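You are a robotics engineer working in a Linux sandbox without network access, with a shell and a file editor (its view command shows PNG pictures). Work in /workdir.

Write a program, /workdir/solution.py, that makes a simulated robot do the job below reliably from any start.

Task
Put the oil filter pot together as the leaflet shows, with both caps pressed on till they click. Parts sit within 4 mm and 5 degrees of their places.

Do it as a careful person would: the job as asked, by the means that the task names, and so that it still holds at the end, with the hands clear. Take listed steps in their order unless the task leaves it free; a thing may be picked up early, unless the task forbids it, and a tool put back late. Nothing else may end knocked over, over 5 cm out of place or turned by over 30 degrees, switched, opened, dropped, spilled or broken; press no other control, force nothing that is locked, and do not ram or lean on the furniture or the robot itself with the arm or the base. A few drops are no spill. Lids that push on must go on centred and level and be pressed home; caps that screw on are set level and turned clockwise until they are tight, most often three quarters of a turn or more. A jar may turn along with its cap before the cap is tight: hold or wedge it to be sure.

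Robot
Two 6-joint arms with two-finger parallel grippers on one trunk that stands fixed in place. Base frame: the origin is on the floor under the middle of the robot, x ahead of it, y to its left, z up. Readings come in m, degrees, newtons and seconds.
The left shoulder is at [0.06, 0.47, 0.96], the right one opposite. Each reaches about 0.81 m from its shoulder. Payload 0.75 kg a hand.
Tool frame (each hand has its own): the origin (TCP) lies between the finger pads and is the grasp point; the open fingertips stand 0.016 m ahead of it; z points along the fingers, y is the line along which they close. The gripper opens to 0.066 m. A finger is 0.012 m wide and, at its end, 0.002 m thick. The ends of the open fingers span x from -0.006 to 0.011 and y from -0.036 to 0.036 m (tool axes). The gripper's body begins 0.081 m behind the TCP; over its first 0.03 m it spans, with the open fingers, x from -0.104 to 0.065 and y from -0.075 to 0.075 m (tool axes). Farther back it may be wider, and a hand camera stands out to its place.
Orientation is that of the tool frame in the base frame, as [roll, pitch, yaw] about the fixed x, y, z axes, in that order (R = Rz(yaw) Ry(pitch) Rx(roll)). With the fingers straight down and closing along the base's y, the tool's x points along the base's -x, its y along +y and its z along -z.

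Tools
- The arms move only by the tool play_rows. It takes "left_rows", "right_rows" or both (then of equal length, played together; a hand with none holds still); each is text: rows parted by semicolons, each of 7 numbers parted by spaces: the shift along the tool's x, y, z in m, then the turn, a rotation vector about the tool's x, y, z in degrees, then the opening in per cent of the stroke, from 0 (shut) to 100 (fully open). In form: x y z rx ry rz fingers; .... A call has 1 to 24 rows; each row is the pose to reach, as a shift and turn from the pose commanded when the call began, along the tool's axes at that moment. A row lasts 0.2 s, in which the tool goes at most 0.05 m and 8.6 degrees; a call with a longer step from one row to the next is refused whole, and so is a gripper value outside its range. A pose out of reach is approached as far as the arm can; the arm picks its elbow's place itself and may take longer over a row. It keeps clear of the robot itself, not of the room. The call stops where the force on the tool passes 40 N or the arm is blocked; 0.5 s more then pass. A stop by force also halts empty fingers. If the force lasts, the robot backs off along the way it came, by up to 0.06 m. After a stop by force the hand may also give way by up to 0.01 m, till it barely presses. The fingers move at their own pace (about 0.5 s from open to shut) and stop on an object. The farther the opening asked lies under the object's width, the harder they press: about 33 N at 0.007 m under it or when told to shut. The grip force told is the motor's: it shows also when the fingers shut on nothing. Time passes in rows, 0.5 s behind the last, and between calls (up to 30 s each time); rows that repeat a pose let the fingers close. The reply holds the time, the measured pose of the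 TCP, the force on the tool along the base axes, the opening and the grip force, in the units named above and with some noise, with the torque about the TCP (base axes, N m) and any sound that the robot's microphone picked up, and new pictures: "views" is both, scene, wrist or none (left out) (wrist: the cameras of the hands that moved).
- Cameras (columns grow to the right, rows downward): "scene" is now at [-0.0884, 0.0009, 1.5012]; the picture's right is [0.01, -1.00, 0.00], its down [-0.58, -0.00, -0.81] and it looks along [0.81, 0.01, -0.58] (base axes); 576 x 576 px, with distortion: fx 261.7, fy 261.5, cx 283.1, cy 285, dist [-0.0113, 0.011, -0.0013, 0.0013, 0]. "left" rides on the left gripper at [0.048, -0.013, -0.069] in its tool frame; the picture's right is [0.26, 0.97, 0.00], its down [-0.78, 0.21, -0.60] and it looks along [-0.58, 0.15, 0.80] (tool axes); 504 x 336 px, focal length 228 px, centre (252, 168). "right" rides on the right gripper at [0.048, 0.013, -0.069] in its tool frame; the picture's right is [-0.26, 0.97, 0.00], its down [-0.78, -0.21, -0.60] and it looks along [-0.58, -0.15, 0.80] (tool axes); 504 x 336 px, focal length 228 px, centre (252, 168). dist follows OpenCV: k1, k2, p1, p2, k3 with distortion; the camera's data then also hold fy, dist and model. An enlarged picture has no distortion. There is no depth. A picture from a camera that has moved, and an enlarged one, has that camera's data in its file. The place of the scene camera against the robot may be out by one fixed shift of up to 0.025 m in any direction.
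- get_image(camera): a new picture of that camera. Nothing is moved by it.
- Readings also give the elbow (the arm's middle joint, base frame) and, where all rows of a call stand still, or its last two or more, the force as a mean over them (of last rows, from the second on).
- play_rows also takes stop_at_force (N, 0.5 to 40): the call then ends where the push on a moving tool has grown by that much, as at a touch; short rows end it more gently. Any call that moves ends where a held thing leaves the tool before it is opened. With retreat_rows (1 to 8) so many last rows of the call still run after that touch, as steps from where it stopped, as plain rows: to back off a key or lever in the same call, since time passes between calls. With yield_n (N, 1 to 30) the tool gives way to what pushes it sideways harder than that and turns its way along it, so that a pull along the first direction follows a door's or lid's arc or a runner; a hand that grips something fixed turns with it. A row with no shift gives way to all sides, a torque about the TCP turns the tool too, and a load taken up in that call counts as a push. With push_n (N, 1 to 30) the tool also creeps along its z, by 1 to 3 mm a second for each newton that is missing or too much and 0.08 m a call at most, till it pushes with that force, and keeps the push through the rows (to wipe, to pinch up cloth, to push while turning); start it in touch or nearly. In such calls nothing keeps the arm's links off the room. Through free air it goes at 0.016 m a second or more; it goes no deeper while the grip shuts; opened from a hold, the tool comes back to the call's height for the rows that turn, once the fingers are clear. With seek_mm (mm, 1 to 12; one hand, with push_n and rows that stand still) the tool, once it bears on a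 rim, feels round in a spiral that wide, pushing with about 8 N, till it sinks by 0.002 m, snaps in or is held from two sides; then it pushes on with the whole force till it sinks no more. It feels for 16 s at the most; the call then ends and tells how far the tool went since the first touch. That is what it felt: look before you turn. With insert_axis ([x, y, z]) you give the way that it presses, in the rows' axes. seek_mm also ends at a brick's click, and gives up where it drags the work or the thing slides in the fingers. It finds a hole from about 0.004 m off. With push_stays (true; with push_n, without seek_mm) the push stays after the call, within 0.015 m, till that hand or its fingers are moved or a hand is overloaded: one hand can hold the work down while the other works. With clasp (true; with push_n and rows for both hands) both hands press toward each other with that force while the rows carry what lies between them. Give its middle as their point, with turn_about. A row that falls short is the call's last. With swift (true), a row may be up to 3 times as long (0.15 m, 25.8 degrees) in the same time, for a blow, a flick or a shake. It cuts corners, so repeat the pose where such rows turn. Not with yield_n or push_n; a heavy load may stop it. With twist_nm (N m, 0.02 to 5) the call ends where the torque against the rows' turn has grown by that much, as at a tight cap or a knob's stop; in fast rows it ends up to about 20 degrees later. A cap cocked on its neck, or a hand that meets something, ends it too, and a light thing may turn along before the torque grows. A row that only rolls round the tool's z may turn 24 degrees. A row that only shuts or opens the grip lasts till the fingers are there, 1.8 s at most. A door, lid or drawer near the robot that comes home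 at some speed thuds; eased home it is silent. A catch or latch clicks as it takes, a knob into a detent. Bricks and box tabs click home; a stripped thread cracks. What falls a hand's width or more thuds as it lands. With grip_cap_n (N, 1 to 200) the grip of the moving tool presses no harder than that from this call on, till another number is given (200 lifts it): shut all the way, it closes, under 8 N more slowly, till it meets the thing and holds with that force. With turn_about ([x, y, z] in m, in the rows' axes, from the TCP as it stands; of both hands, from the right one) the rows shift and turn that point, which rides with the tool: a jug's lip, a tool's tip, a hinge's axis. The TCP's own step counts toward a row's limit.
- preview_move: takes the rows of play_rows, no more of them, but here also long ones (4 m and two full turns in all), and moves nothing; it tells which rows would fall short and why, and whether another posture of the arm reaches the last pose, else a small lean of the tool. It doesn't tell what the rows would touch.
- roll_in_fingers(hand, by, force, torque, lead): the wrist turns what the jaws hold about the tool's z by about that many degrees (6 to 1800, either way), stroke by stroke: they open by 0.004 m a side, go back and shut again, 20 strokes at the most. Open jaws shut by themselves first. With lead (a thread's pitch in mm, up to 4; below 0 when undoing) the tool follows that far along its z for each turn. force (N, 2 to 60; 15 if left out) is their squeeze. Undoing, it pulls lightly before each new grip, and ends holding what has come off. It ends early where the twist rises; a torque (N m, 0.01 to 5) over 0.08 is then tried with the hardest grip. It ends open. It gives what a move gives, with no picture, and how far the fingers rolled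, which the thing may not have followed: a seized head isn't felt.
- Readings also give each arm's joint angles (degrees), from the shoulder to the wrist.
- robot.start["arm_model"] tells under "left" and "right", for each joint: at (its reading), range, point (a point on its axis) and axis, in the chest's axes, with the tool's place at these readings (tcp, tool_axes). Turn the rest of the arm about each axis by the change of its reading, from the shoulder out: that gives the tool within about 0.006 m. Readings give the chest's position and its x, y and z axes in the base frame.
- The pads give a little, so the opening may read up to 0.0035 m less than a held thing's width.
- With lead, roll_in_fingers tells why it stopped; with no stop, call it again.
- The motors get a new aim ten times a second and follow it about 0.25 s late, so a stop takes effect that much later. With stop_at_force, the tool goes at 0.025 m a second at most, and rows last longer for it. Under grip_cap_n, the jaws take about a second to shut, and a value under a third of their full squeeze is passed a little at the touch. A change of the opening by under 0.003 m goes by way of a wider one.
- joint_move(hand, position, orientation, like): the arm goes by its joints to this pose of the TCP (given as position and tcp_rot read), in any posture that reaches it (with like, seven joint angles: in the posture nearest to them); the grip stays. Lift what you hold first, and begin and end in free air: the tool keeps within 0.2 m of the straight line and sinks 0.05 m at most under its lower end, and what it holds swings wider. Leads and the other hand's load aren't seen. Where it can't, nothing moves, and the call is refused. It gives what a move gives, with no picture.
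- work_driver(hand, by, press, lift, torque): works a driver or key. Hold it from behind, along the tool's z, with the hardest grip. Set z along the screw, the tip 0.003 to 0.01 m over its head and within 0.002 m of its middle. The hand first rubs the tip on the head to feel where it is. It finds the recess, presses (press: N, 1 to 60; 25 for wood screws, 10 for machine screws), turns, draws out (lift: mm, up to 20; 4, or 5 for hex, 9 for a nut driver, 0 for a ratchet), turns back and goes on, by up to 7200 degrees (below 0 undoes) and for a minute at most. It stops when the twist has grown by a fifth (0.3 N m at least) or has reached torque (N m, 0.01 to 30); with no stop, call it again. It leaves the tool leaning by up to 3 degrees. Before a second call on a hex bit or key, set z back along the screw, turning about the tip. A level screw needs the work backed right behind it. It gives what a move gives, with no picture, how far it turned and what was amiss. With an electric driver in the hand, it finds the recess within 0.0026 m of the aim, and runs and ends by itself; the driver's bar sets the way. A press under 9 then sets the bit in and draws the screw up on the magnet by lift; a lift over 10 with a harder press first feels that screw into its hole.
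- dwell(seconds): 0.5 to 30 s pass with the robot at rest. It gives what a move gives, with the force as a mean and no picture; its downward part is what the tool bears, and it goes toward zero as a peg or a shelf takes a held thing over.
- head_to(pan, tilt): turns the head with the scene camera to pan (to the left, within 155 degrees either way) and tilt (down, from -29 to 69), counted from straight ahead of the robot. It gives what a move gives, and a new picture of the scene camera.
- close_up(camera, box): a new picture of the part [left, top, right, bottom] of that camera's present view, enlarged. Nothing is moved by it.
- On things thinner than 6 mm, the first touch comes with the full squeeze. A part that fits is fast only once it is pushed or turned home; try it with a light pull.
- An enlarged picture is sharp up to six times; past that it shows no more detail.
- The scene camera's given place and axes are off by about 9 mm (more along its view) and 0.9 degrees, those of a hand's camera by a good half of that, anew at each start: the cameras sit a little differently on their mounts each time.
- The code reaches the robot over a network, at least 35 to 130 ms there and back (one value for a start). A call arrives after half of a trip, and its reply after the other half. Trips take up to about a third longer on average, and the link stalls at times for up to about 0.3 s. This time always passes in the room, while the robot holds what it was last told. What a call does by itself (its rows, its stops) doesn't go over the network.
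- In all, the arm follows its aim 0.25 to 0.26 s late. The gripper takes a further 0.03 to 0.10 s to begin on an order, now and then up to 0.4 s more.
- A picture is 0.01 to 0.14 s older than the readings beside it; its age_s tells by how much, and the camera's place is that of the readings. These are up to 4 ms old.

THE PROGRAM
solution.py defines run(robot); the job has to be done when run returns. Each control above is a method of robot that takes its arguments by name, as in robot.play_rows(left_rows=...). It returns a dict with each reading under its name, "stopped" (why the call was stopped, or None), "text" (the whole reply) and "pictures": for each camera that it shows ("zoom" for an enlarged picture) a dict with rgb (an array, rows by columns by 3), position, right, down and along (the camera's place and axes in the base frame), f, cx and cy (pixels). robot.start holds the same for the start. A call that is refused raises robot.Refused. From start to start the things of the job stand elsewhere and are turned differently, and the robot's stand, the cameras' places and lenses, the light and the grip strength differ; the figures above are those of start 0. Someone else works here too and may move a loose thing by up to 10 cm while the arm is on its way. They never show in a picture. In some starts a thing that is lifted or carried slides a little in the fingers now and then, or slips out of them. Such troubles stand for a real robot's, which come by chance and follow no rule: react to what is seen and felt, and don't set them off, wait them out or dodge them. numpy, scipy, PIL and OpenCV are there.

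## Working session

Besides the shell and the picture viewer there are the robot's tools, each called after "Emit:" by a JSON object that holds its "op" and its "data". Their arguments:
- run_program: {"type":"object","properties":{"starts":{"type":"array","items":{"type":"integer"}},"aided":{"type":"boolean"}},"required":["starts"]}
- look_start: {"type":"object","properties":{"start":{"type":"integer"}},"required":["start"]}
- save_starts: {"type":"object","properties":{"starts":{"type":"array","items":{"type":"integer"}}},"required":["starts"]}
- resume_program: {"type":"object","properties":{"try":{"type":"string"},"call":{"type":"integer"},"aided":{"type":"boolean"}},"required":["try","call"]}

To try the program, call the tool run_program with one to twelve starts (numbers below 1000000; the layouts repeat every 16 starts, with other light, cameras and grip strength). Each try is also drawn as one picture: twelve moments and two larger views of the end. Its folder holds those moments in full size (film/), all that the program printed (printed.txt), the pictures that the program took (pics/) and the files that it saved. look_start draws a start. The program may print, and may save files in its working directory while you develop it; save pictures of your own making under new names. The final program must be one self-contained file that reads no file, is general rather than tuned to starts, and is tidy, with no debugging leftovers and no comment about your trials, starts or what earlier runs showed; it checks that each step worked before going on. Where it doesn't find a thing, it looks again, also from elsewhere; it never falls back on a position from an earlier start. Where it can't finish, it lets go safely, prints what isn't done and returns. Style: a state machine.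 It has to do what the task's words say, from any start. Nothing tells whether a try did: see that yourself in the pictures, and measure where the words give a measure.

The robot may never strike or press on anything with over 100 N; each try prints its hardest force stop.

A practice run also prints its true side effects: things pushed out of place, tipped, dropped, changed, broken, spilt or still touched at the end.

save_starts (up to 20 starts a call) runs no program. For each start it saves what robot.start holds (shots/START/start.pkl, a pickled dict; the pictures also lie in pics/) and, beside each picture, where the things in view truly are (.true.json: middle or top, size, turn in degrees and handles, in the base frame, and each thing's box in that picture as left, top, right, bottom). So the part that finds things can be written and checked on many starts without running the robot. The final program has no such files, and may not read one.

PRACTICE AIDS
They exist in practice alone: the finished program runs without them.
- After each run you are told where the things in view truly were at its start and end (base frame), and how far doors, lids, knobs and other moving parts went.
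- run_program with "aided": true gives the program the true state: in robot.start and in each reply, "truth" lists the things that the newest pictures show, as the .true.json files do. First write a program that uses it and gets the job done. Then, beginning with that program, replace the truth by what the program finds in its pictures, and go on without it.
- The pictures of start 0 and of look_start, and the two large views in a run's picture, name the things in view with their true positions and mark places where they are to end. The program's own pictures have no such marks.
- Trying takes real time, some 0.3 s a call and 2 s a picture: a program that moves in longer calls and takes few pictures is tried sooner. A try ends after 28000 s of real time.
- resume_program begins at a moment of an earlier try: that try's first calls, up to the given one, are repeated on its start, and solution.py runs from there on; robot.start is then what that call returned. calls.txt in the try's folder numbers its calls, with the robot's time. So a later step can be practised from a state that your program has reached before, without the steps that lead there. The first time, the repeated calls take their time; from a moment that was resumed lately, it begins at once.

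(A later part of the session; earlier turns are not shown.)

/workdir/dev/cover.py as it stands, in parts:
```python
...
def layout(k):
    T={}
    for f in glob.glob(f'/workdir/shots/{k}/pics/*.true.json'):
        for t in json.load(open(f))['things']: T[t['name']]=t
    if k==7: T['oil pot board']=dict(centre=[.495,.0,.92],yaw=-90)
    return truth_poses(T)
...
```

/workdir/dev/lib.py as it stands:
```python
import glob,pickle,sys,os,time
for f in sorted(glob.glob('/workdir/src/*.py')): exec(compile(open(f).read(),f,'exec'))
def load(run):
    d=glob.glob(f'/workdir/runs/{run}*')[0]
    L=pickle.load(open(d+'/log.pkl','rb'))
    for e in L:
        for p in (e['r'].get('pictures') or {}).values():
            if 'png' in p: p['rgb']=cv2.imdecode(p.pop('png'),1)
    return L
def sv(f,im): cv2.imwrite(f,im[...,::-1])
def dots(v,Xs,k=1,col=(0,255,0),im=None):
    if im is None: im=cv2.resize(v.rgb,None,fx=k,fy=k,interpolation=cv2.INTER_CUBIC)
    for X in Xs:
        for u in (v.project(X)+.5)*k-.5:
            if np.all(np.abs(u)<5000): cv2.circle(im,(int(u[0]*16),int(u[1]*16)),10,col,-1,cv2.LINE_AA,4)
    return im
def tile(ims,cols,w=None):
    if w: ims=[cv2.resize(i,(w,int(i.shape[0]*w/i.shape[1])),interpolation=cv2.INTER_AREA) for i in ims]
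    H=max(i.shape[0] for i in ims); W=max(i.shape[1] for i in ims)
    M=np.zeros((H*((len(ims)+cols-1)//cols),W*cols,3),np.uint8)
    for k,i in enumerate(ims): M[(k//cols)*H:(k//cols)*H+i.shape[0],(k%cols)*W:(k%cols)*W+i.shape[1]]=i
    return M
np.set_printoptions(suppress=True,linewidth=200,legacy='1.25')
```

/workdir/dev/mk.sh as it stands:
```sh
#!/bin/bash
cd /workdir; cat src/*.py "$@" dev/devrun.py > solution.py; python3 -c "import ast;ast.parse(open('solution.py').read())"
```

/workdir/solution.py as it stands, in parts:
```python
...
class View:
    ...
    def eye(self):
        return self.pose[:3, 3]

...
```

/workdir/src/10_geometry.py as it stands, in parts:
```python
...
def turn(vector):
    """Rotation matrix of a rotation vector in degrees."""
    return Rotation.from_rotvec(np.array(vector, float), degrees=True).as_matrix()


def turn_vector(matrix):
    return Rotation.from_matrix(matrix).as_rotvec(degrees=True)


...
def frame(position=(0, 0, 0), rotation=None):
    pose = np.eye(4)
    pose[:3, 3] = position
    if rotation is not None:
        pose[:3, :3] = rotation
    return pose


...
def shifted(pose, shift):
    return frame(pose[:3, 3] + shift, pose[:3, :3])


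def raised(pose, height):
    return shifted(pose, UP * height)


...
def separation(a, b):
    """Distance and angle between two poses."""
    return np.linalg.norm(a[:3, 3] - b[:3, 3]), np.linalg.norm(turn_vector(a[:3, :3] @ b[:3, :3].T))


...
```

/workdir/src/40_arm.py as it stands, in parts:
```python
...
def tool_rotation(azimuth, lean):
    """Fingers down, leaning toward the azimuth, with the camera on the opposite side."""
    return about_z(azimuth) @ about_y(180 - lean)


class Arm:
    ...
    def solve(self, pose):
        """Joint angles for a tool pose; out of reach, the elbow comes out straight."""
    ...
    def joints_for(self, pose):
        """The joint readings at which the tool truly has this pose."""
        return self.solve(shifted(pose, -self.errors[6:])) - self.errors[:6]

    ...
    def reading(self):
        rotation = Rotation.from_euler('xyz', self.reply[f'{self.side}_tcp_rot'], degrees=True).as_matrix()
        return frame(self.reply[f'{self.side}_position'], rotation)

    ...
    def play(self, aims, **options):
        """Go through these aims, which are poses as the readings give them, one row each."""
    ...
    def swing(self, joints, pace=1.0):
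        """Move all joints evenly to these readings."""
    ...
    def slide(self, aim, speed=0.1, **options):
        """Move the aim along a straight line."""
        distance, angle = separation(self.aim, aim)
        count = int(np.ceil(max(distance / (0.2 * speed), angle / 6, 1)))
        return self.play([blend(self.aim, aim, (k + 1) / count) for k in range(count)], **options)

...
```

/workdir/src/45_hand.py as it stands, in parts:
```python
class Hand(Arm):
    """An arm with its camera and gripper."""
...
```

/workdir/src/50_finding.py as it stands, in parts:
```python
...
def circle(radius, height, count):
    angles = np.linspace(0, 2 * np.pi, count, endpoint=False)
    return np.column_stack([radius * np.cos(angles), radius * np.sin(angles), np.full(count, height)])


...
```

View /tmp/a.png

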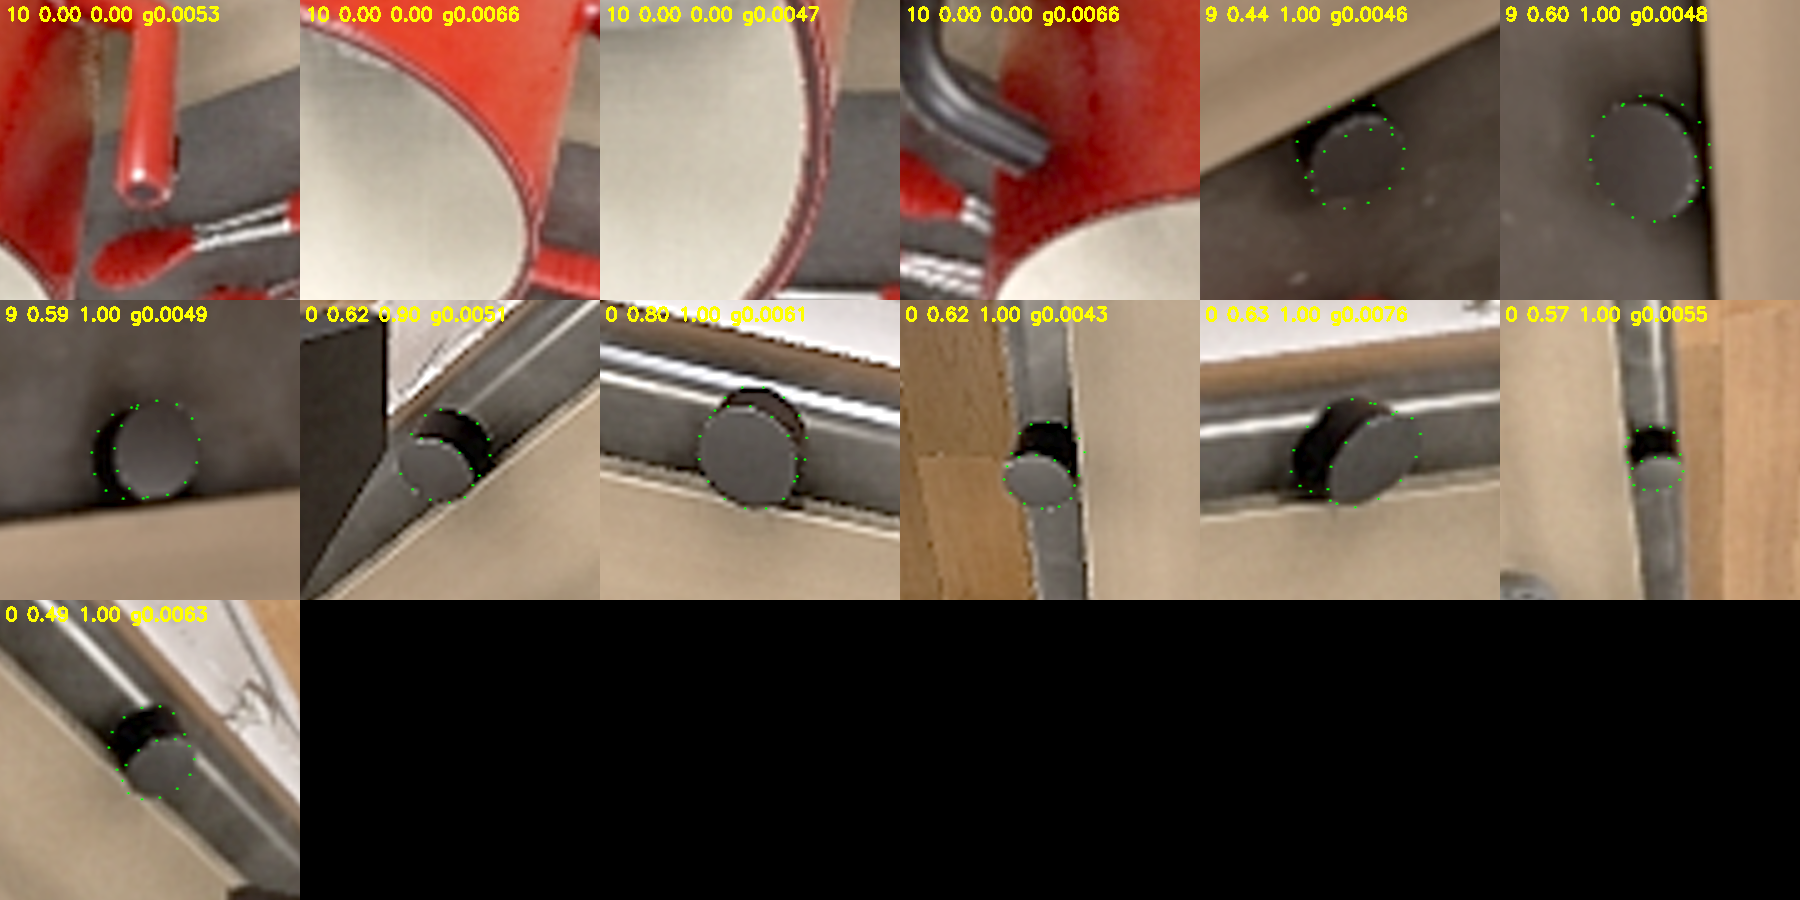

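```bash
cd /workdir
cat > dev/e5.py <<'EOF'

def run(robot):
    L = Hand(robot, 'left')
    P = frame((0.44, 0.2, 1.12), tool_rotation(-40, 15))
    L.swing(L.joints_for(P))
    def note(tag):
        r = L.reply; robot.log[-1]['aim'] = L.aim.copy(); robot.log[-1]['tag'] = tag
    note('arrive')
    for k in range(3): L.play([L.aim] * 2); note('hold')
    for ax in range(3):
        for s in [1] * 7 + [-1] * 12 + [1] * 5:
            L.play([shifted(L.aim, np.eye(3)[ax] * s * 0.0015)] * 2); note(f'step{ax}')
    for k in range(3):
        L.slide(shifted(P, [0.03 * (k - 1), 0.02, 0.03])); L.slide(P); note('come')
        for i in range(6):
            e = L.reading
            L.play([frame(L.aim[:3, 3] + P[:3, 3] - e[:3, 3], P[:3, :3] @ e[:3, :3].T @ L.aim[:3, :3])] * 2); note('settle')
    Q = frame((0.44, 0.47, 0.99), tool_rotation(-10, 10))
    L.opening = 0.0
    L.swing(L.joints_for(raised(Q, 0.12))); L.slide(Q); note('over')
    for f in (2, 4, 7):
        L.slide(raised(Q, 0.04)); note('up')
        st = L.slide(Q, 0.025, stop_at_force=f); note(f'free{f}')
    L.slide(Q)
    for k in range(24):
        L.play([raised(L.aim, -0.003 if k else -0.025)] * 3); note('press')
        if L.reply['left_ft_force'][2] > 30 or L.reply['stopped']: break
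    L.slide(Q); note('up')
    L.slide(raised(Q, -0.07), 0.025, stop_at_force=6); note('guarded')
    for k in range(2): L.play([L.aim] * 3); note('after')
    for n in (5, 12):
        L.play([L.aim] * 10, push_n=n); note(f'push{n}')
        L.play([L.aim] * 3); note('after')
    L.slide(raised(Q, 0.1))
EOF
dev/mk.sh dev/e5.py
```

```text
(no output)
```

Emit:
{"op": "run_program", "data": {"starts": [14]}}

```text
start 14: the program ran to its end; ended at 147 s after 137 calls; force stops 1, the hardest at 43 N; side effects: none; picture: runs/010_start14/film.png
truly, at the start (base frame, m): oil filter pot middle [0.454, -0.022, 0.988], turned -90.0 degrees; filter bowl middle [0.502, 0.381, 0.962], turned 78.0 degrees; support disc middle [0.39, 0.155, 0.93], turned -90.0 degrees; felt filter ring middle [0.551, 0.229, 0.927], turned 156.0 degrees; charcoal cartridge middle [0.39, 0.245, 0.935], turned -90.0 degrees; mesh strainer middle [0.437, -0.238, 0.941], turned -90.0 degrees; oil pot lid middle [0.469, -0.422, 0.951], turned -81.0 degrees; clamp cap middle [0.37, 0.309, 0.933], turned 77.0 degrees; spout cap middle [0.557, 0.152, 0.923], turned 63.0 degrees; oil pot board middle [0.439, -0.02, 0.92], turned -90.0 degrees
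truly, at the end (base frame, m): oil filter pot middle [0.454, -0.022, 0.988], turned -90.0 degrees; filter bowl middle [0.502, 0.381, 0.962], turned 78.0 degrees; support disc middle [0.39, 0.155, 0.93], turned -90.0 degrees; felt filter ring middle [0.551, 0.229, 0.927], turned 156.0 degrees; charcoal cartridge middle [0.39, 0.245, 0.935], turned -90.0 degrees; mesh strainer middle [0.437, -0.238, 0.941], turned -90.0 degrees; oil pot lid middle [0.469, -0.422, 0.951], turned -81.0 degrees; clamp cap middle [0.37, 0.309, 0.933], turned 77.0 degrees; spout cap middle [0.557, 0.152, 0.923], turned 63.0 degrees; fork middle [0.645, 0.375, 0.925], turned 78.0 degrees; oil pot board middle [0.439, -0.02, 0.92], turned -90.0 degrees; utensil drawer middle [0.527, 0.232, 0.772], slid to 0.0 (shut 0.0, open 0.38); tongs middle [0.65, 0.095, 0.929], turned -86.0 degrees; teaspoon middle [0.844, 0.595, 0.929], turned 92.0 degrees
truly, parts that move: utensil drawer slides from 0 (shut) to 380 (open) mm: 0 at the start, 0 to 0 on the way, 0 at the end; narrow drawer slides from 0 (shut) to 380 (open) mm: 0 at the start, 0 to 0 on the way, 0 at the end
```

```bash
cd /workdir/dev; cat > m1.py <<'EOF'
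from lib import *
L=load('010_start14')
class R: start=L[0]['r']
a=Hand(R,'left'); P=frame((0.44, 0.2, 1.12), tool_rotation(-40, 15))
rows={}
for e in L:
    if 'aim' not in e: continue
    a.reply=e['r']; r=a.reading; t=e['tag']
    if t.startswith('step'):
        rows.setdefault(t,[]).append((e['aim'][:3,3]-P[:3,3],r[:3,3]-P[:3,3],a.solve(e['aim'])-a.solve(r))); continue
    print('%-7s'%t,'%.1f'%e['r']['time_s'],'aim z %.4f'%e['aim'][2,3],'err',((r-e['aim'])[:3,3]*1000).round(1),'dq',(a.solve(e['aim'])-a.solve(r)).round(2),'F',e['r']['left_ft_force'],('fromP',((r-P)[:3,3]*1000).round(1),round(separation(r,P)[1],2)) if t in('settle','come') else '',(e['r']['stopped'] or '')[:40])
for t,v in rows.items():
    k=int(t[-1]); print(t,'aim ',np.array([x[0][k] for x in v])*1000); 
    for j in range(3): print('   read',j,(np.array([x[1][j] for x in v])*1000).round(1))
    print('   dq range',np.array([x[2] for x in v]).min(0).round(2),np.array([x[2] for x in v]).max(0).round(2))
print([e for e in L if e['tag']=='push12'][0]['r']['text'])
print([e for e in L if e['tag']=='guarded'][0]['r']['text'][:300])
EOF
python3 m1.py
```

```text
arrive  1.8 aim z 1.1200 err [-0.3  2.7  7.3] dq [ 0.39  0.2   1.1  -0.32 -1.03 -0.04] F [0.4, -0.6, 1.8]  
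hold    2.8 aim z 1.1200 err [-0.1  2.5  7.1] dq [ 0.35  0.16  1.13 -0.24 -1.    0.02] F [0.6, 0.1, 1.9]  
hold    3.7 aim z 1.1200 err [-0.1  2.5  6.9] dq [ 0.35  0.17  1.07 -0.24 -0.96  0.02] F [0.3, 0.0, 1.1]  
hold    4.7 aim z 1.1200 err [-0.1  2.5  6.8] dq [ 0.34  0.09  1.18 -0.23 -1.09  0.01] F [0.4, -0.4, 2.2]  
come    75.5 aim z 1.1200 err [-3.   2.6 -0.7] dq [ 0.25  0.59 -0.9  -0.45 -0.13 -0.04] F [-4.5, 3.0, -2.4] ('fromP', array([-3. ,  2.6, -0.7]), 0.65) 
settle  76.5 aim z 1.1207 err [-1.7  1.5 -0.4] dq [ 0.27  0.26 -0.4  -0.57 -0.21 -0.02] F [-4.3, 2.5, -1.4] ('fromP', array([ 1.3, -1.1,  0.3]), 0.14) 
settle  77.4 aim z 1.1204 err [ 0.4  0.4 -0. ] dq [ 0.33 -0.15  0.23 -0.63 -0.23  0.13] F [0.3, -0.7, 0.6] ('fromP', array([ 2.1, -1.1,  0.4]), 0.22) 
settle  78.4 aim z 1.1200 err [ 1.6 -0.9 -1.4] dq [ 0.29 -0.55  0.54 -0.63 -0.25  0.19] F [3.4, -2.3, 3.9] ('fromP', array([ 1.2, -1.3, -1.4]), 0.14) 
settle  79.3 aim z 1.1214 err [ 2.6 -2.1 -3.3] dq [ 0.24 -0.95  0.77 -0.63 -0.28  0.24] F [4.0, -2.9, 2.8] ('fromP', array([ 1. , -1.2, -1.9]), 0.22) 
settle  80.3 aim z 1.1233 err [ 2.1 -2.2 -7.5] dq [ 0.14 -1.11  0.28 -0.5  -0.21 -0.03] F [5.0, -4.1, 4.1] ('fromP', array([-0.5, -0.1, -4.2]), 0.63) 
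settle  81.2 aim z 1.1275 err [  1.8  -2.1 -11. ] dq [ 0.09 -1.16 -0.27 -0.4  -0.01 -0.27] F [0.6, -0.7, -2.4] ('fromP', array([-0.3,  0.1, -3.5]), 0.45) 
come    83.2 aim z 1.1200 err [0.3 0.9 0.8] dq [ 0.48 -0.04  0.21 -0.87 -0.25  0.28] F [3.4, -2.0, 3.7] ('fromP', array([0.3, 0.9, 0.8]), 0.77) 
settle  84.1 aim z 1.1192 err [ 0.6  1.1 -0.7] dq [ 0.49 -0.06 -0.04 -0.79 -0.07  0.39] F [4.1, -2.7, 2.0] ('fromP', array([ 0.3,  0.2, -1.5]), 0.16) 
settle  85.1 aim z 1.1207 err [ 0.9  1.4 -2.3] dq [ 0.51 -0.06 -0.33 -0.71  0.13  0.51] F [1.7, -0.9, 1.9] ('fromP', array([ 0.3,  0.3, -1.6]), 0.16) 
settle  86.0 aim z 1.1223 err [ 0.7  2.  -4. ] dq [ 0.52  0.   -0.72 -0.63  0.27  0.62] F [-1.7, 1.9, -1.7] ('fromP', array([-0.2,  0.6, -1.7]), 0.23) 
settle  87.0 aim z 1.1240 err [-0.1  3.  -2.9] dq [ 0.51  0.07 -0.56 -0.51 -0.15  0.61] F [-4.1, 2.2, -4.1] ('fromP', array([-0.8,  1. ,  1.1]), 0.22) 
settle  87.9 aim z 1.1229 err [ 0.   1.9 -0.4] dq [ 0.35  0.09 -0.18 -0.37 -0.14 -0.04] F [0.0, 0.6, 1.4] ('fromP', array([ 0.1, -1.1,  2.5]), 0.64) 
settle  88.9 aim z 1.1204 err [0.4 0.5 0.7] dq [ 0.25  0.09 -0.03 -0.4   0.11 -0.04] F [1.5, -0.9, 1.7] ('fromP', array([ 0.4, -1.4,  1.1]), 0.41) 
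come    91.2 aim z 1.1200 err [ 4.6  0.  -6.7] dq [ 0.69 -1.3   0.7  -0.86 -0.39  0.59] F [6.1, -4.6, 2.9] ('fromP', array([ 4.6,  0. , -6.7]), 1.19) 
settle  92.1 aim z 1.1267 err [ 4.6 -0.8 -6.3] dq [ 0.63 -1.47  1.03 -0.88 -0.63  0.62] F [4.6, -2.9, 2.8] ('fromP', array([ 0. , -0.8,  0.4]), 0.14) 
settle  93.1 aim z 1.1263 err [ 3.9 -0.5 -6.4] dq [ 0.42 -1.18  0.58 -0.44 -0.33  0.03] F [6.3, -3.2, 3.7] ('fromP', array([-0.7,  0.3, -0.1]), 0.57) 
settle  94.0 aim z 1.1264 err [ 2.6 -1.  -6.5] dq [ 0.23 -0.92  0.17 -0.34 -0.08  0.04] F [3.9, -2.6, 2.8] ('fromP', array([-1.3, -0.5, -0.1]), 0.22) 
settle  95.0 aim z 1.1265 err [ 0.7 -1.6 -6.7] dq [-0.02 -0.71 -0.15 -0.22 -0.06 -0.  ] F [-1.9, 0.8, -3.9] ('fromP', array([-1.9, -0.6, -0.2]), 0.22) 
settle  95.9 aim z 1.1267 err [-0.8 -1.7 -6.5] dq [-0.1  -0.46 -0.47 -0.29 -0.   -0.08] F [-2.0, 1.4, -2.7] ('fromP', array([-1.5, -0.1,  0.2]), 0.1) 
settle  96.9 aim z 1.1265 err [-0.8 -0.7 -3.3] dq [ 0.08 -0.27 -0.15 -0.49 -0.22 -0.2 ] F [-3.1, 2.4, -3.1] ('fromP', array([0. , 1. , 3.2]), 0.43) 
over    100.6 aim z 0.9900 err [-1.7  1.3  4.3] dq [ 0.57  0.43  0.34 -0.75 -0.91  0.34] F [-0.2, 0.4, 2.0]  
up      101.8 aim z 1.0300 err [ -2.8   0.1 -10.3] dq [ 0.49 -0.86 -0.82 -0.93 -0.14  0.41] F [1.2, -0.8, -2.9]  
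free2   102.8 aim z 1.0195 err [0. 0. 0.] dq [0. 0. 0. 0. 0. 0.] F [3.1, 0.1, 1.1]  stopped in row 3 (left hand): the force 
up      103.6 aim z 1.0300 err [-0.7  0.9 -8.1] dq [ 0.42 -0.45 -0.98 -0.56  0.81  0.43] F [0.3, 0.3, -2.9]  
free4   104.7 aim z 1.0219 err [0. 0. 0.] dq [0. 0. 0. 0. 0. 0.] F [4.0, 0.3, 1.6]  stopped in row 3 (left hand): the force 
up      105.4 aim z 1.0300 err [-2.  -0.6 -8.1] dq [-0.15 -0.19 -1.27  0.12  0.87 -0.04] F [0.9, 0.3, -2.4]  
free7   107.8 aim z 0.9900 err [-0.4 -1.6  5.3] dq [-0.36  0.95 -0.2   0.25  0.32 -0.29] F [0.9, 0.0, 2.4]  
press   109.8 aim z 0.9650 err [-0.8 -2.3  4.6] dq [-0.54  1.05 -0.47  0.41  0.51 -0.55] F [0.1, 0.2, 2.8]  
press   111.0 aim z 0.9620 err [-0.7 -2.2  5.4] dq [-0.52  1.08 -0.35  0.41  0.36 -0.55] F [0.2, 0.1, 1.7]  
press   112.1 aim z 0.9590 err [-0.6 -2.3  4.9] dq [-0.54  1.04 -0.4   0.42  0.45 -0.57] F [1.2, -0.2, 1.5]  
press   113.2 aim z 0.9560 err [-0.8 -2.2  5.1] dq [-0.52  1.04 -0.35  0.42  0.3  -0.46] F [0.9, -0.6, 1.6]  
press   114.4 aim z 0.9530 err [ 0.1 -2.2  5.9] dq [-0.51  0.99 -0.14  0.4   0.24 -0.44] F [0.1, 0.4, 1.6]  
press   115.6 aim z 0.9500 err [ 0.3 -2.1  5.9] dq [-0.5   0.96 -0.11  0.4   0.23 -0.43] F [0.1, -0.2, 2.5]  
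press   116.7 aim z 0.9470 err [ 0.3 -1.9  6.8] dq [-0.46  1.03 -0.01  0.39  0.06 -0.41] F [0.9, -0.2, 2.6]  
press   117.9 aim z 0.9440 err [ 0.4 -2.   6.3] dq [-0.48  0.99 -0.06  0.4   0.16 -0.42] F [0.6, 0.3, 2.2]  
press   119.0 aim z 0.9410 err [ 0.5 -2.1  6.9] dq [-0.5   1.02  0.02  0.41  0.04 -0.45] F [0.3, -0.9, 2.3]  
press   120.2 aim z 0.9380 err [ 1.3 -2.1  6.3] dq [-0.51  0.8   0.2   0.44  0.   -0.48] F [-0.7, -0.2, 2.5]  
press   121.3 aim z 0.9350 err [ 1.3 -1.9  6.4] dq [-0.48  0.87  0.11  0.43  0.11 -0.55] F [1.0, -0.6, 1.8]  
press   122.5 aim z 0.9320 err [ 1.3 -1.8  7.1] dq [-0.46  0.93  0.18  0.43 -0.02 -0.54] F [0.8, -0.2, 1.5]  
press   123.6 aim z 0.9290 err [ 1.5 -2.   6.7] dq [-0.49  0.87  0.17  0.44  0.05 -0.58] F [1.5, -0.2, 2.8]  
press   124.8 aim z 0.9260 err [ 0.5 -1.8  6.5] dq [-0.46  1.04 -0.08  0.43  0.13 -0.54] F [0.0, -1.2, 2.8]  
press   126.0 aim z 0.9230 err [ 0.7 -1.7  9. ] dq [-0.43  1.27  0.13  0.42 -0.22 -0.52] F [-2.7, 0.0, 11.1]  
press   127.1 aim z 0.9200 err [ 0.7 -1.7 11.8] dq [-0.46  1.69  0.16  0.48 -0.35 -0.6 ] F [-7.6, -0.2, 18.6]  
press   128.2 aim z 0.9170 err [ 0.8 -1.6 14.7] dq [-0.43  1.98  0.39  0.47 -0.77 -0.59] F [-8.8, 1.1, 23.9]  
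press   129.4 aim z 0.9140 err [ 0.9 -1.5 17.6] dq [-0.45  2.35  0.52  0.56 -1.05 -0.68] F [-11.7, -0.9, 27.9]  
press   130.5 aim z 0.9327 err [0. 0. 0.] dq [0. 0. 0. 0. 0. 0.] F [-1.1, 0.6, -0.1]  stopped in row 3 (left hand): the force 
up      131.8 aim z 0.9900 err [ -1.2  -1.9 -10. ] dq [-0.35 -1.05 -0.58  0.14  0.33 -0.55] F [0.3, -0.2, -2.7]  
guarded 135.4 aim z 0.9320 err [0. 0. 0.] dq [0. 0. 0. 0. 0. 0.] F [-1.5, -0.3, -0.3]  stopped in row 15 (left hand): the force
after   136.6 aim z 0.9320 err [-0.3  0.   0. ] dq [-0.01 -0.    0.01  0.03 -0.11 -0.03] F [0.4, 0.0, -0.8]  
after   137.7 aim z 0.9320 err [-0.3  0.1  0. ] dq [ 0.01 -0.    0.02  0.02 -0.11 -0.01] F [-0.4, -0.8, 0.0]  
push5   140.3 aim z 0.9320 err [ 0.6  0.2 -0.1] dq [ 0.04 -0.06  0.04 -0.03  0.11  0.06] F [-1.9, -1.8, 1.6]  
after   141.4 aim z 0.9320 err [0.6 0.1 0. ] dq [ 0.02 -0.1   0.13 -0.   -0.03  0.02] F [-2.3, -1.4, 0.7]  
push12  144.0 aim z 0.9320 err [ 1.2  0.5 -0.4] dq [ 0.04 -0.12  0.05  0.06  0.29  0.01] F [-5.8, -0.3, 10.0]  
after   145.2 aim z 0.9320 err [ 1.2  0.5 -0.4] dq [ 0.04 -0.12  0.05  0.06  0.29  0.01] F [-5.8, -1.0, 9.4]  
step0 aim  [ 1.5  3.   4.5  6.   7.5  9.  10.5  9.   7.5  6.   4.5  3.   1.5 -0.  -1.5 -3.  -4.5 -6.  -7.5 -6.  -4.5 -3.  -1.5 -0. ]
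   read 0 [ 0.1  0.8  2.2  3.6  5.8  6.3  9.   9.   9.1  8.3  7.4  7.   5.8  4.7  3.7  0.6  0.2 -1.4 -4.2 -4.2 -4.2 -3.3 -3.  -2.2]
   read 1 [ 2.1  1.6  1.5  1.9  1.3  1.   2.   1.9  1.9  1.3  0.8  0.5 -0.1 -0.3  0.5  0.1  0.1 -0.2 -0.3 -0.3 -0.3  0.2  0.   0.3]
   read 2 [ 5.1  3.2  1.5  0.4  0.2  0.3 -0.8 -0.6 -0.6 -0.8 -3.1 -5.4 -8.4 -7.2 -7.  -7.3 -7.6 -6.6 -7.4 -7.3 -7.2 -5.8 -4.1 -1.1]
   dq range [ 0.06 -1.31 -0.94 -0.64 -0.78 -0.22] [ 0.69  0.61  0.65 -0.23  0.35  0.49]
step1 aim  [ 1.5  3.   4.5  6.   7.5  9.  10.5  9.   7.5  6.   4.5  3.   1.5  0.  -1.5 -3.  -4.5 -6.  -7.5 -6.  -4.5 -3.  -1.5  0. ]
   read 0 [-2.1 -0.9  0.2  1.   1.2  1.2  2.2  2.1  2.   1.4  0.3  0.  -0.5 -1.2 -1.7 -0.8 -1.5 -0.9 -1.1 -1.  -1.   0.3  0.8  1.1]
   read 1 [ 0.3  1.7  3.5  4.8  5.9  6.7  8.5  8.6  8.4  7.3  5.9  4.6  3.4  1.7  1.1 -0.8 -2.1 -4.2 -4.6 -4.6 -4.7 -3.2 -1.9 -0.6]
   read 2 [-0.9 -0.9 -0.6 -0.7 -3.1 -6.3 -6.4 -6.3 -6.2 -5.8 -5.4 -3.5 -2.9 -1.2 -1.  -0.9 -1.4 -0.8 -0.2 -0.1 -0.1  0.  -0.3 -2.1]
   dq range [-0.1  -0.92 -1.2  -0.66 -0.19 -0.38] [ 0.45  0.68  0.46 -0.32  0.5   0.27]
step2 aim  [ 1.5  3.   4.5  6.   7.5  9.  10.5  9.   7.5  6.   4.5  3.   1.5  0.  -1.5 -3.  -4.5 -6.  -7.5 -6.  -4.5 -3.  -1.5  0. ]
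   read 0 [ 1.1  0.3  0.2  0.  -0.3 -0.7 -0.5 -0.2 -0.1  0.3  0.6  0.8  1.1  0.8  1.5  1.6  1.4  1.3  1.3  1.3  1.   0.3  0.2  0.5]
   read 1 [-0.5 -0.1  0.4  0.7  0.6  0.9  0.8  0.6  0.7  0.3  0.2  0.2 -0.1  0.1 -0.3 -0.5 -0.4 -0.4 -0.4 -0.4 -0.2  0.4  0.4  0.3]
   read 2 [ -2.2  -1.8  -0.7   0.8   2.6   3.8   8.9   9.    8.8   5.9   4.2   1.4  -0.7  -5.4  -6.   -7.6 -10.4 -10.4 -12.  -12.  -12.  -11.9 -10.   -6. ]
   dq range [ 0.18 -0.67 -1.29 -0.5  -0.28 -0.04] [ 0.29  0.29  0.21 -0.37  0.62  0.1 ]
time_s: 144.0
left_position: [0.4418, 0.4693, 0.9316]
left_tcp_rot: [179.9, 10.4, 170.1]
left_ft_force: [-5.8, -0.3, 10.0]
left_mean force: [-7.38, -0.11, 13.19]
left_ft_torque: [0.02, 0.09, 0.0]
left_finger_gap: 0.0005
left_finger_force: 1.1
left_joint angles: [-0.9, 3.0, 0.0, 112.3, 2.3, 54.6, -11.9]
left_elbow: [0.1351, 0.471, 1.256]
right_position: [0.2686, -0.1058, 1.1774]
right_tcp_rot: [-179.4, -0.5, -179.7]
right_ft_force: [-0.3, 0.4, 0.1]
right_mean force: [-0.16, 0.05, 0.13]
right_ft_torque: [-0.01, 0.03, 0.0]
right_finger_gap: 0.066
right_finger_force: 0.1
right_joint angles: [60.1, 22.8, 0.0, 34.1, 0.2, 123.9, 59.9]
right_elbow: [0.1451, -0.3221, 1.2131]
left joints allow a turn about the tool's z of: [160.0, -180.0]
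chest position: [-0.0004, -0.0002, 0.9599]
chest axes: [[1.0, 0.0, 0.0003], [0.0, 1.0, 0.0002], [-0.0003, -0.0002, 1.0]]
head pan, tilt: [-0.7, 43.0]
stops so far: 1, the hardest at 43 N
time_s: 135.4
left_position: [0.4406, 0.4688, 0.932]
left_tcp_rot: [180.0, 10.2, 170.1]
left_ft_force: [-1.5, -0.3, -0.3]
left_ft_torque: [0.0, -0.14, -0.01]
left_finger_gap: 0.0
left_finger_force: 0.0
left_joint angles: [-0.8, 2.9, 0.0, 112.4, 2.2, 54.8, -11.8]
left_elbow: [0.1351, 0.4709, 1.257]
r
```

```bash
cd /workdir/dev; cat > m2.py <<'EOF'
from lib import *
L=load('010_start14')
class R: start=L[0]['r']
a=Hand(R,'left'); D=[]
for e in L:
    if 'aim' in e and e['tag'] in('arrive','hold','step0','step1','step2','come','settle'):
        a.reply=e['r']; j=np.array(e['r']['left_joint angles'])[[0,1,3,4,5,6]]; D.append((a.solve(e['aim']),a.solve(a.reading),j))
D=np.array(D); im=np.full((6*200,1500,3),255,np.uint8)
for j in range(6):
    m=np.median(D[:,1,j]); 
    cv2.line(im,(0,200*j),(1500,200*j),(0,0,0))
    for k,col in ((0,(255,0,0)),(1,(0,0,255)),(2,(0,160,0))):
        pts=np.column_stack([np.arange(len(D))*15+10,200*j+100-(D[:,k,j]-m)*(18 if j in(2,4) else 35)]).astype(np.int32)
        cv2.polylines(im,[pts],False,col,1,cv2.LINE_AA)
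        for p in pts: cv2.circle(im,tuple(p),2,col,-1)
sv('/tmp/a.png',im)
EOF
python3 m2.py
```

```text
(no output)
```

View /tmp/a.png

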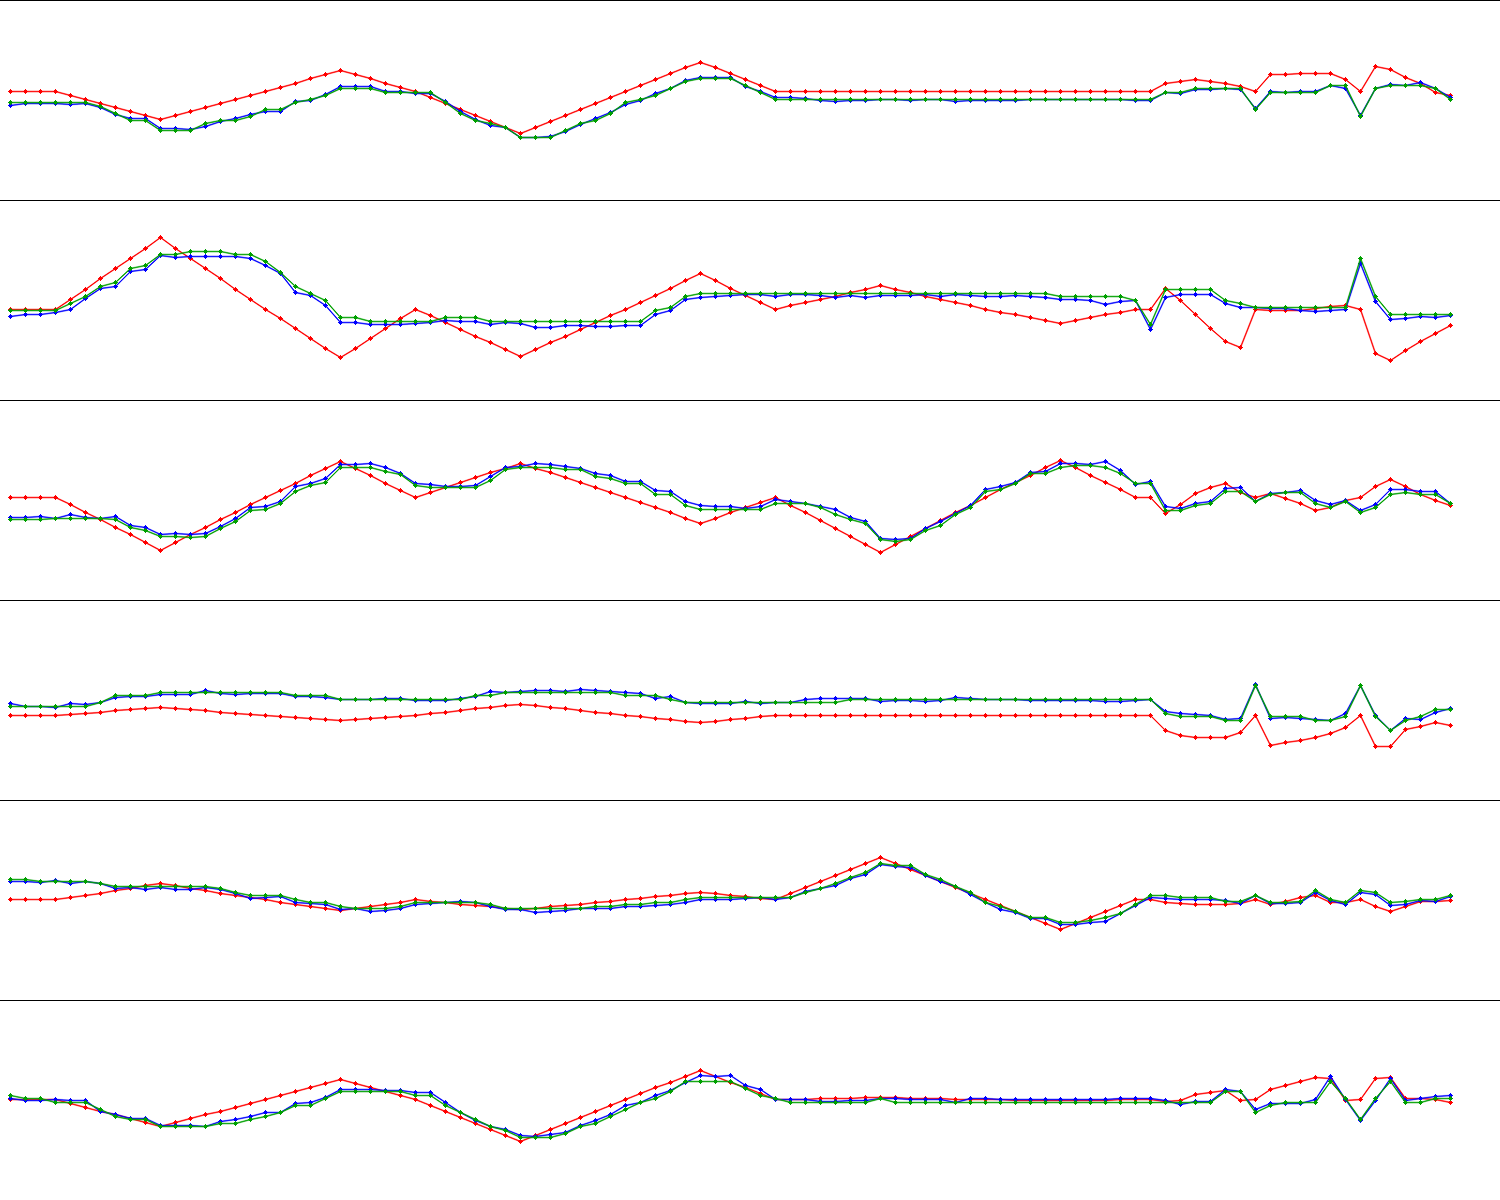

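```bash
cd /workdir/dev; cat > m3.py <<'EOF'
from lib import *
for run in ['008_start0','008_start9','008_start10','008_start13','009_start11']:
    L=load(run)
    class R: start=L[0]['r']
    for h in ('left','right'):
        a=Hand(R,h); aim=a.reading; D=[]
        for e in L:
            rows=e['kw'].get(h+'_rows')
            if not rows: continue
            W=[aim]+[aim@frame(r[:3],turn(r[3:6])) for r in [np.array(x.split(),float) for x in rows.split(';')]]; aim=W[-1]; a.reply=e['r']
            if e['r']['stopped']: aim=a.reading; continue
            D.append((a.solve(aim)-a.solve(a.reading),a.solve(aim)-a.solve(W[max(0,len(W)-4)]),a.solve(aim)))
        D=np.array(D); print(run,h)
        for j in range(6):
            if run=='009_start11' and h=='right' or h=='right' and run!='008_start0': continue
            print('   ',j,'+',np.sort(D[D[:,1,j]>1.5,0,j]).round(1)[:16],' -',np.sort(D[D[:,1,j]<-1.5,0,j]).round(1)[:16])
EOF
python3 m3.py
```

```text
008_start0 left
    0 + [0.3 0.4 0.6 1.7]  - [0.3 0.6 0.7 1.8 2.5 2.7]
    1 + [0.6 0.6 0.7 0.8 0.9]  - [-1.1 -1.  -0.6 -0.4 -0.3]
    2 + [-0.7 -0.6 -0.4 -0.4 -0.4 -0.3 -0. ]  - [-1.4 -1.1 -1.1 -1.1 -1. ]
    3 + [-2.3 -2.  -1.7 -1.  -0.9 -0.4]  - [-1.3 -0.7]
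    4 + [0.5 0.6]  - [-2.  -0.1 -0.1]
    5 + [0.  0.5 0.6 0.7 0.8 1.3]  - [-0.2 -0.1  0.1  1.1  1.2  1.2]
008_start0 right
    0 + [-0.1  0.1  0.9]  - [0.2 4.2 5.6]
    1 + [0.5 0.9]  - [-0.   0.1]
    2 + [-0.1  0. ]  - [-1.2 -0.5]
    3 + [-5.  -3.9 -0.3]  - [-0.7 -0.3]
    4 + [0.8]  - [-2.5 -2.  -0. ]
    5 + [-0.1  0.7  0.7  0.9]  - [-0.4 -0.2  2.4  3.3]
008_start9 left
    0 + [-0.2  0.1  0.2  1.2]  - [0.1 0.4 0.5 1.7 2.1 2.1]
    1 + [0.3 0.3 0.4 0.5 0.6]  - [-1.2 -0.8 -0.5 -0.5 -0.4]
    2 + [-0.3 -0.2 -0.1  0.   0.2  0.2  0.3]  - [-0.9 -0.8 -0.6 -0.4 -0.3]
    3 + [-1.5 -1.5 -1.4 -0.7 -0.6 -0.2]  - [-1.2  0.1]
    4 + [0.1 0.2]  - [-1.7 -0.2  0. ]
    5 + [-0.   0.5  0.6  0.6  0.7  1.1]  - [-0.5 -0.4 -0.2  0.6  0.8  0.9]
008_start9 right
008_start10 left
    0 + [0.2 0.4 0.4 1.2]  - [0.2 0.3 0.5 1.9 2.1 2.3]
    1 + [0.2 0.2 0.3 0.4 0.4]  - [-1.1 -0.9 -0.6 -0.4 -0.4]
    2 + [-0.3 -0.3 -0.3 -0.2  0.1  0.2  0.3]  - [-0.6 -0.5 -0.4 -0.4 -0.4]
    3 + [-1.8 -1.7 -1.7 -0.7 -0.7 -0.4]  - [-1.1 -0.2]
    4 + [0.  0.1]  - [-1.4 -0.4 -0.2]
    5 + [0.3 0.4 0.4 0.5 0.7 0.7]  - [-0.3 -0.1 -0.1  0.9  1.   1.1]
008_start10 right
008_start13 left
    0 + [-0.  -0.   0.3  0.9]  - [0.2 0.3 0.3 1.  1.4 1.4]
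    1 + [-0.2 -0.2 -0.1  0.4  0.5]  - [-1.1 -1.  -0.5 -0.3 -0.3]
    2 + [-0.1  0.1  0.1  0.2  0.2  0.4  0.7]  - [-1.  -0.8 -0.   0.1  0.4]
    3 + [-1.1 -1.  -0.7 -0.6 -0.6 -0.2]  - [-1.   0.1]
    4 + [-0.6  0.5]  - [-0.9 -0.8  0.2]
    5 + [0.4 0.4 0.5 0.5 0.5 0.6]  - [-0.3 -0.2 -0.1  0.1  0.3  0.7]
008_start13 right
009_start11 left
    0 + [-0.2 -0.2 -0.1  0.1  0.1  0.2  0.3  0.4  0.4]  - [0.  0.1 0.3 0.4 0.6 0.6 1.4 1.5]
    1 + [-0.2 -0.2  0.2  0.3  0.4  0.7  0.7  0.7  1.4]  - [-1.5 -1.2 -0.6 -0.5 -0.4 -0.4 -0.1  0.1]
    2 + [-0.7 -0.1  0.   0.   0.1  0.1  0.2  0.2  0.3  0.4  0.4  0.5  0.6  1.5]  - [-1.6 -1.6 -1.4 -1.1 -0.8 -0.8 -0.7 -0.6 -0.5 -0.5 -0.4  0.4  0.6]
    3 + [-1.1 -0.9 -0.4 -0.  -0.   0.2  0.3]  - [-0.6 -0.5 -0.4 -0.4 -0.4 -0.2 -0.2 -0.1  0.   0. ]
    4 + [-0.4 -0.4 -0.3 -0.1  0.1  0.1  0.1  0.1  0.2  0.3  0.3  0.3  0.7  0.8  1. ]  - [-1.2 -0.9 -0.8 -0.7 -0.5 -0.5 -0.4 -0.4 -0.3 -0.3 -0.2 -0.  -0.   0.1]
    5 + [-0.  -0.  -0.  -0.   0.1  0.1  0.1  0.2  0.2  0.2  0.3  0.4  0.6  0.7]  - [-1.  -0.3 -0.3 -0.3 -0.2 -0.1 -0.1 -0.1 -0.1  0.   0.1  0.6]
009_start11 right
```

```bash
cd /workdir/dev; cat > m4.py <<'EOF'
from lib import *
for run in ['008_start0']:
    L=load(run)
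    class R: start=L[0]['r']
    for h in ('left','right'):
        a=Hand(R,h); aim=a.reading; D=[]
        for e in L:
            rows=e['kw'].get(h+'_rows')
            if not rows: continue
            W=[aim]+[aim@frame(r[:3],turn(r[3:6])) for r in [np.array(x.split(),float) for x in rows.split(';')]]; aim=W[-1]; a.reply=e['r']
            j=np.array(e['r'][h+'_joint angles'])
            print(h,len(W),'q',a.solve(aim).round(),'dq',(a.solve(aim)-a.solve(a.reading)).round(1),'j3',j[2],'dpos',((a.reading-aim)[:3,3]*1000).round(),'drot',turn_vector(a.reading[:3,:3]@aim[:3,:3].T).round(1))
EOF
python3 m4.py
```

```text
left 17 q [-36. -37.  97.  47.  73. -45.] dq [ 2.7 -0.3 -0.3 -2.  -2.   1.1] j3 0.0 dpos [-2.  5. -3.] drot [-1.   0.7  0.1]
left 12 q [ -8. -22.  91.   1. 106.  -7.] dq [ 1.7  0.6 -1.1 -1.3  0.6  1.3] j3 0.0 dpos [-2.  2. -3.] drot [-1.1 -0.3 -0.1]
left 10 q [ 27.  -6.  76.   4. 101. -22.] dq [ 0.6  0.8 -1.1 -0.5 -0.1  0.1] j3 0.0 dpos [-4.  4. -1.] drot [-0.2  0.6  0.3]
left 10 q [ 53.  11.  55.  -8. 108.  50.] dq [ 0.3  0.7 -1.1 -0.7  0.5  0. ] j3 0.0 dpos [-1.  2. -1.] drot [-0.5  0.4 -0.1]
left 17 q [ 21.  20.  45.   5. 114. -77.] dq [ 0.3  0.9 -1.4 -0.4  0.6 -0.1] j3 0.0 dpos [-2.  2. -0.] drot [-0.4  0.2  0.3]
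left 25 q [ 12.  10.  62.   1. 109.  67.] dq [ 0.3 -0.7 -0.7 -0.9  0.4  0.5] j3 0.0 dpos [ 2. -1. -8.] drot [-0.7  1.1 -0.5]
left 5 q [ 10.   8.  65.  -0. 108.  90.] dq [ 0.5 -0.8 -0.4 -1.1  0.2  0.6] j3 0.0 dpos [ 3. -1. -8.] drot [-0.9  1.2 -0.4]
left 18 q [40. 19. 50. -8. 87. 19.] dq [ 0.4  0.6 -1.  -0.7 -0.1 -0.2] j3 0.0 dpos [-2.  3. -1.] drot [-0.3  0.8  0.3]
left 25 q [ -2.   1.  73.   7.  87. 133.] dq [ 0.6 -1.1 -0.  -0.9 -0.1  0.8] j3 0.0 dpos [ 3.  2. -8.] drot [-0.6  1.  -0.3]
left 5 q [ -9.  -2.  77.  10.  87. 152.] dq [ 0.7 -1.  -0.4 -1.  -0.1  0.7] j3 0.0 dpos [ 2.  2. -9.] drot [-1.   1.2 -0.2]
left 25 q [-32. -32.  94.  42.  75. -17.] dq [ 1.8 -0.6 -0.4 -1.7 -1.   1.2] j3 0.0 dpos [ 1.  5. -4.] drot [-1.   0.5 -0.2]
left 5 q [-36. -37.  97.  47.  73. -45.] dq [ 2.5 -0.4 -0.6 -2.3 -1.3  1.2] j3 0.0 dpos [-0.  6. -4.] drot [-1.3  0.3  0.1]
right 15 q [-10. -44.  95.  29.  69. -25.] dq [ 5.6  0.1 -0.1 -5.  -2.5  3.3] j3 0.0 dpos [-2. -6. -1.] drot [ 0.6  0.3 -0.1]
right 13 q [ 31. -15.  78.  -3. 112.  30.] dq [ 0.9  0.9 -1.2 -0.7  0.8  0.9] j3 0.0 dpos [-1. -3. -2.] drot [ 0.7 -0.1  0.4]
right 8 q [ 54.  15.  46.  -7. 111.  41.] dq [-0.1  0.5 -0.5 -0.3 -0.2 -0.1] j3 0.0 dpos [-3. -1.  1.] drot [-0.1  0.4  0.1]
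right 16 q [ 34.  18.  47.  10. 111. -62.] dq [ 0.2  0.2 -0.3 -0.3 -0.3 -0.2] j3 0.0 dpos [-1. -2.  1.] drot [ 0.   0.4 -0.3]
right 25 q [ 36.  12.  55.   1. 113.  93.] dq [ 0.5 -1.   0.3 -0.8  0.1  0.7] j3 0.0 dpos [ 4.  2. -6.] drot [0.2 0.9 0.4]
right 3 q [ 36.  11.  56.   0. 113. 106.] dq [ 0.6 -0.6 -0.2 -0.6  0.3  0.7] j3 0.0 dpos [ 4. -0. -5.] drot [0.1 0.8 0.3]
right 22 q [51. 18. 48.  3. 94. -8.] dq [ 0.1  0.6 -0.9 -0.  -0.  -0.4] j3 0.0 dpos [-1. -3. -0.] drot [-0.2  0.3 -0.5]
right 14 q [-10. -44.  95.  29.  69. -25.] dq [ 4.2 -0.   0.  -3.9 -2.   2.4] j3 0.0 dpos [-2. -4. -1.] drot [0.7 0.5 0. ]
```

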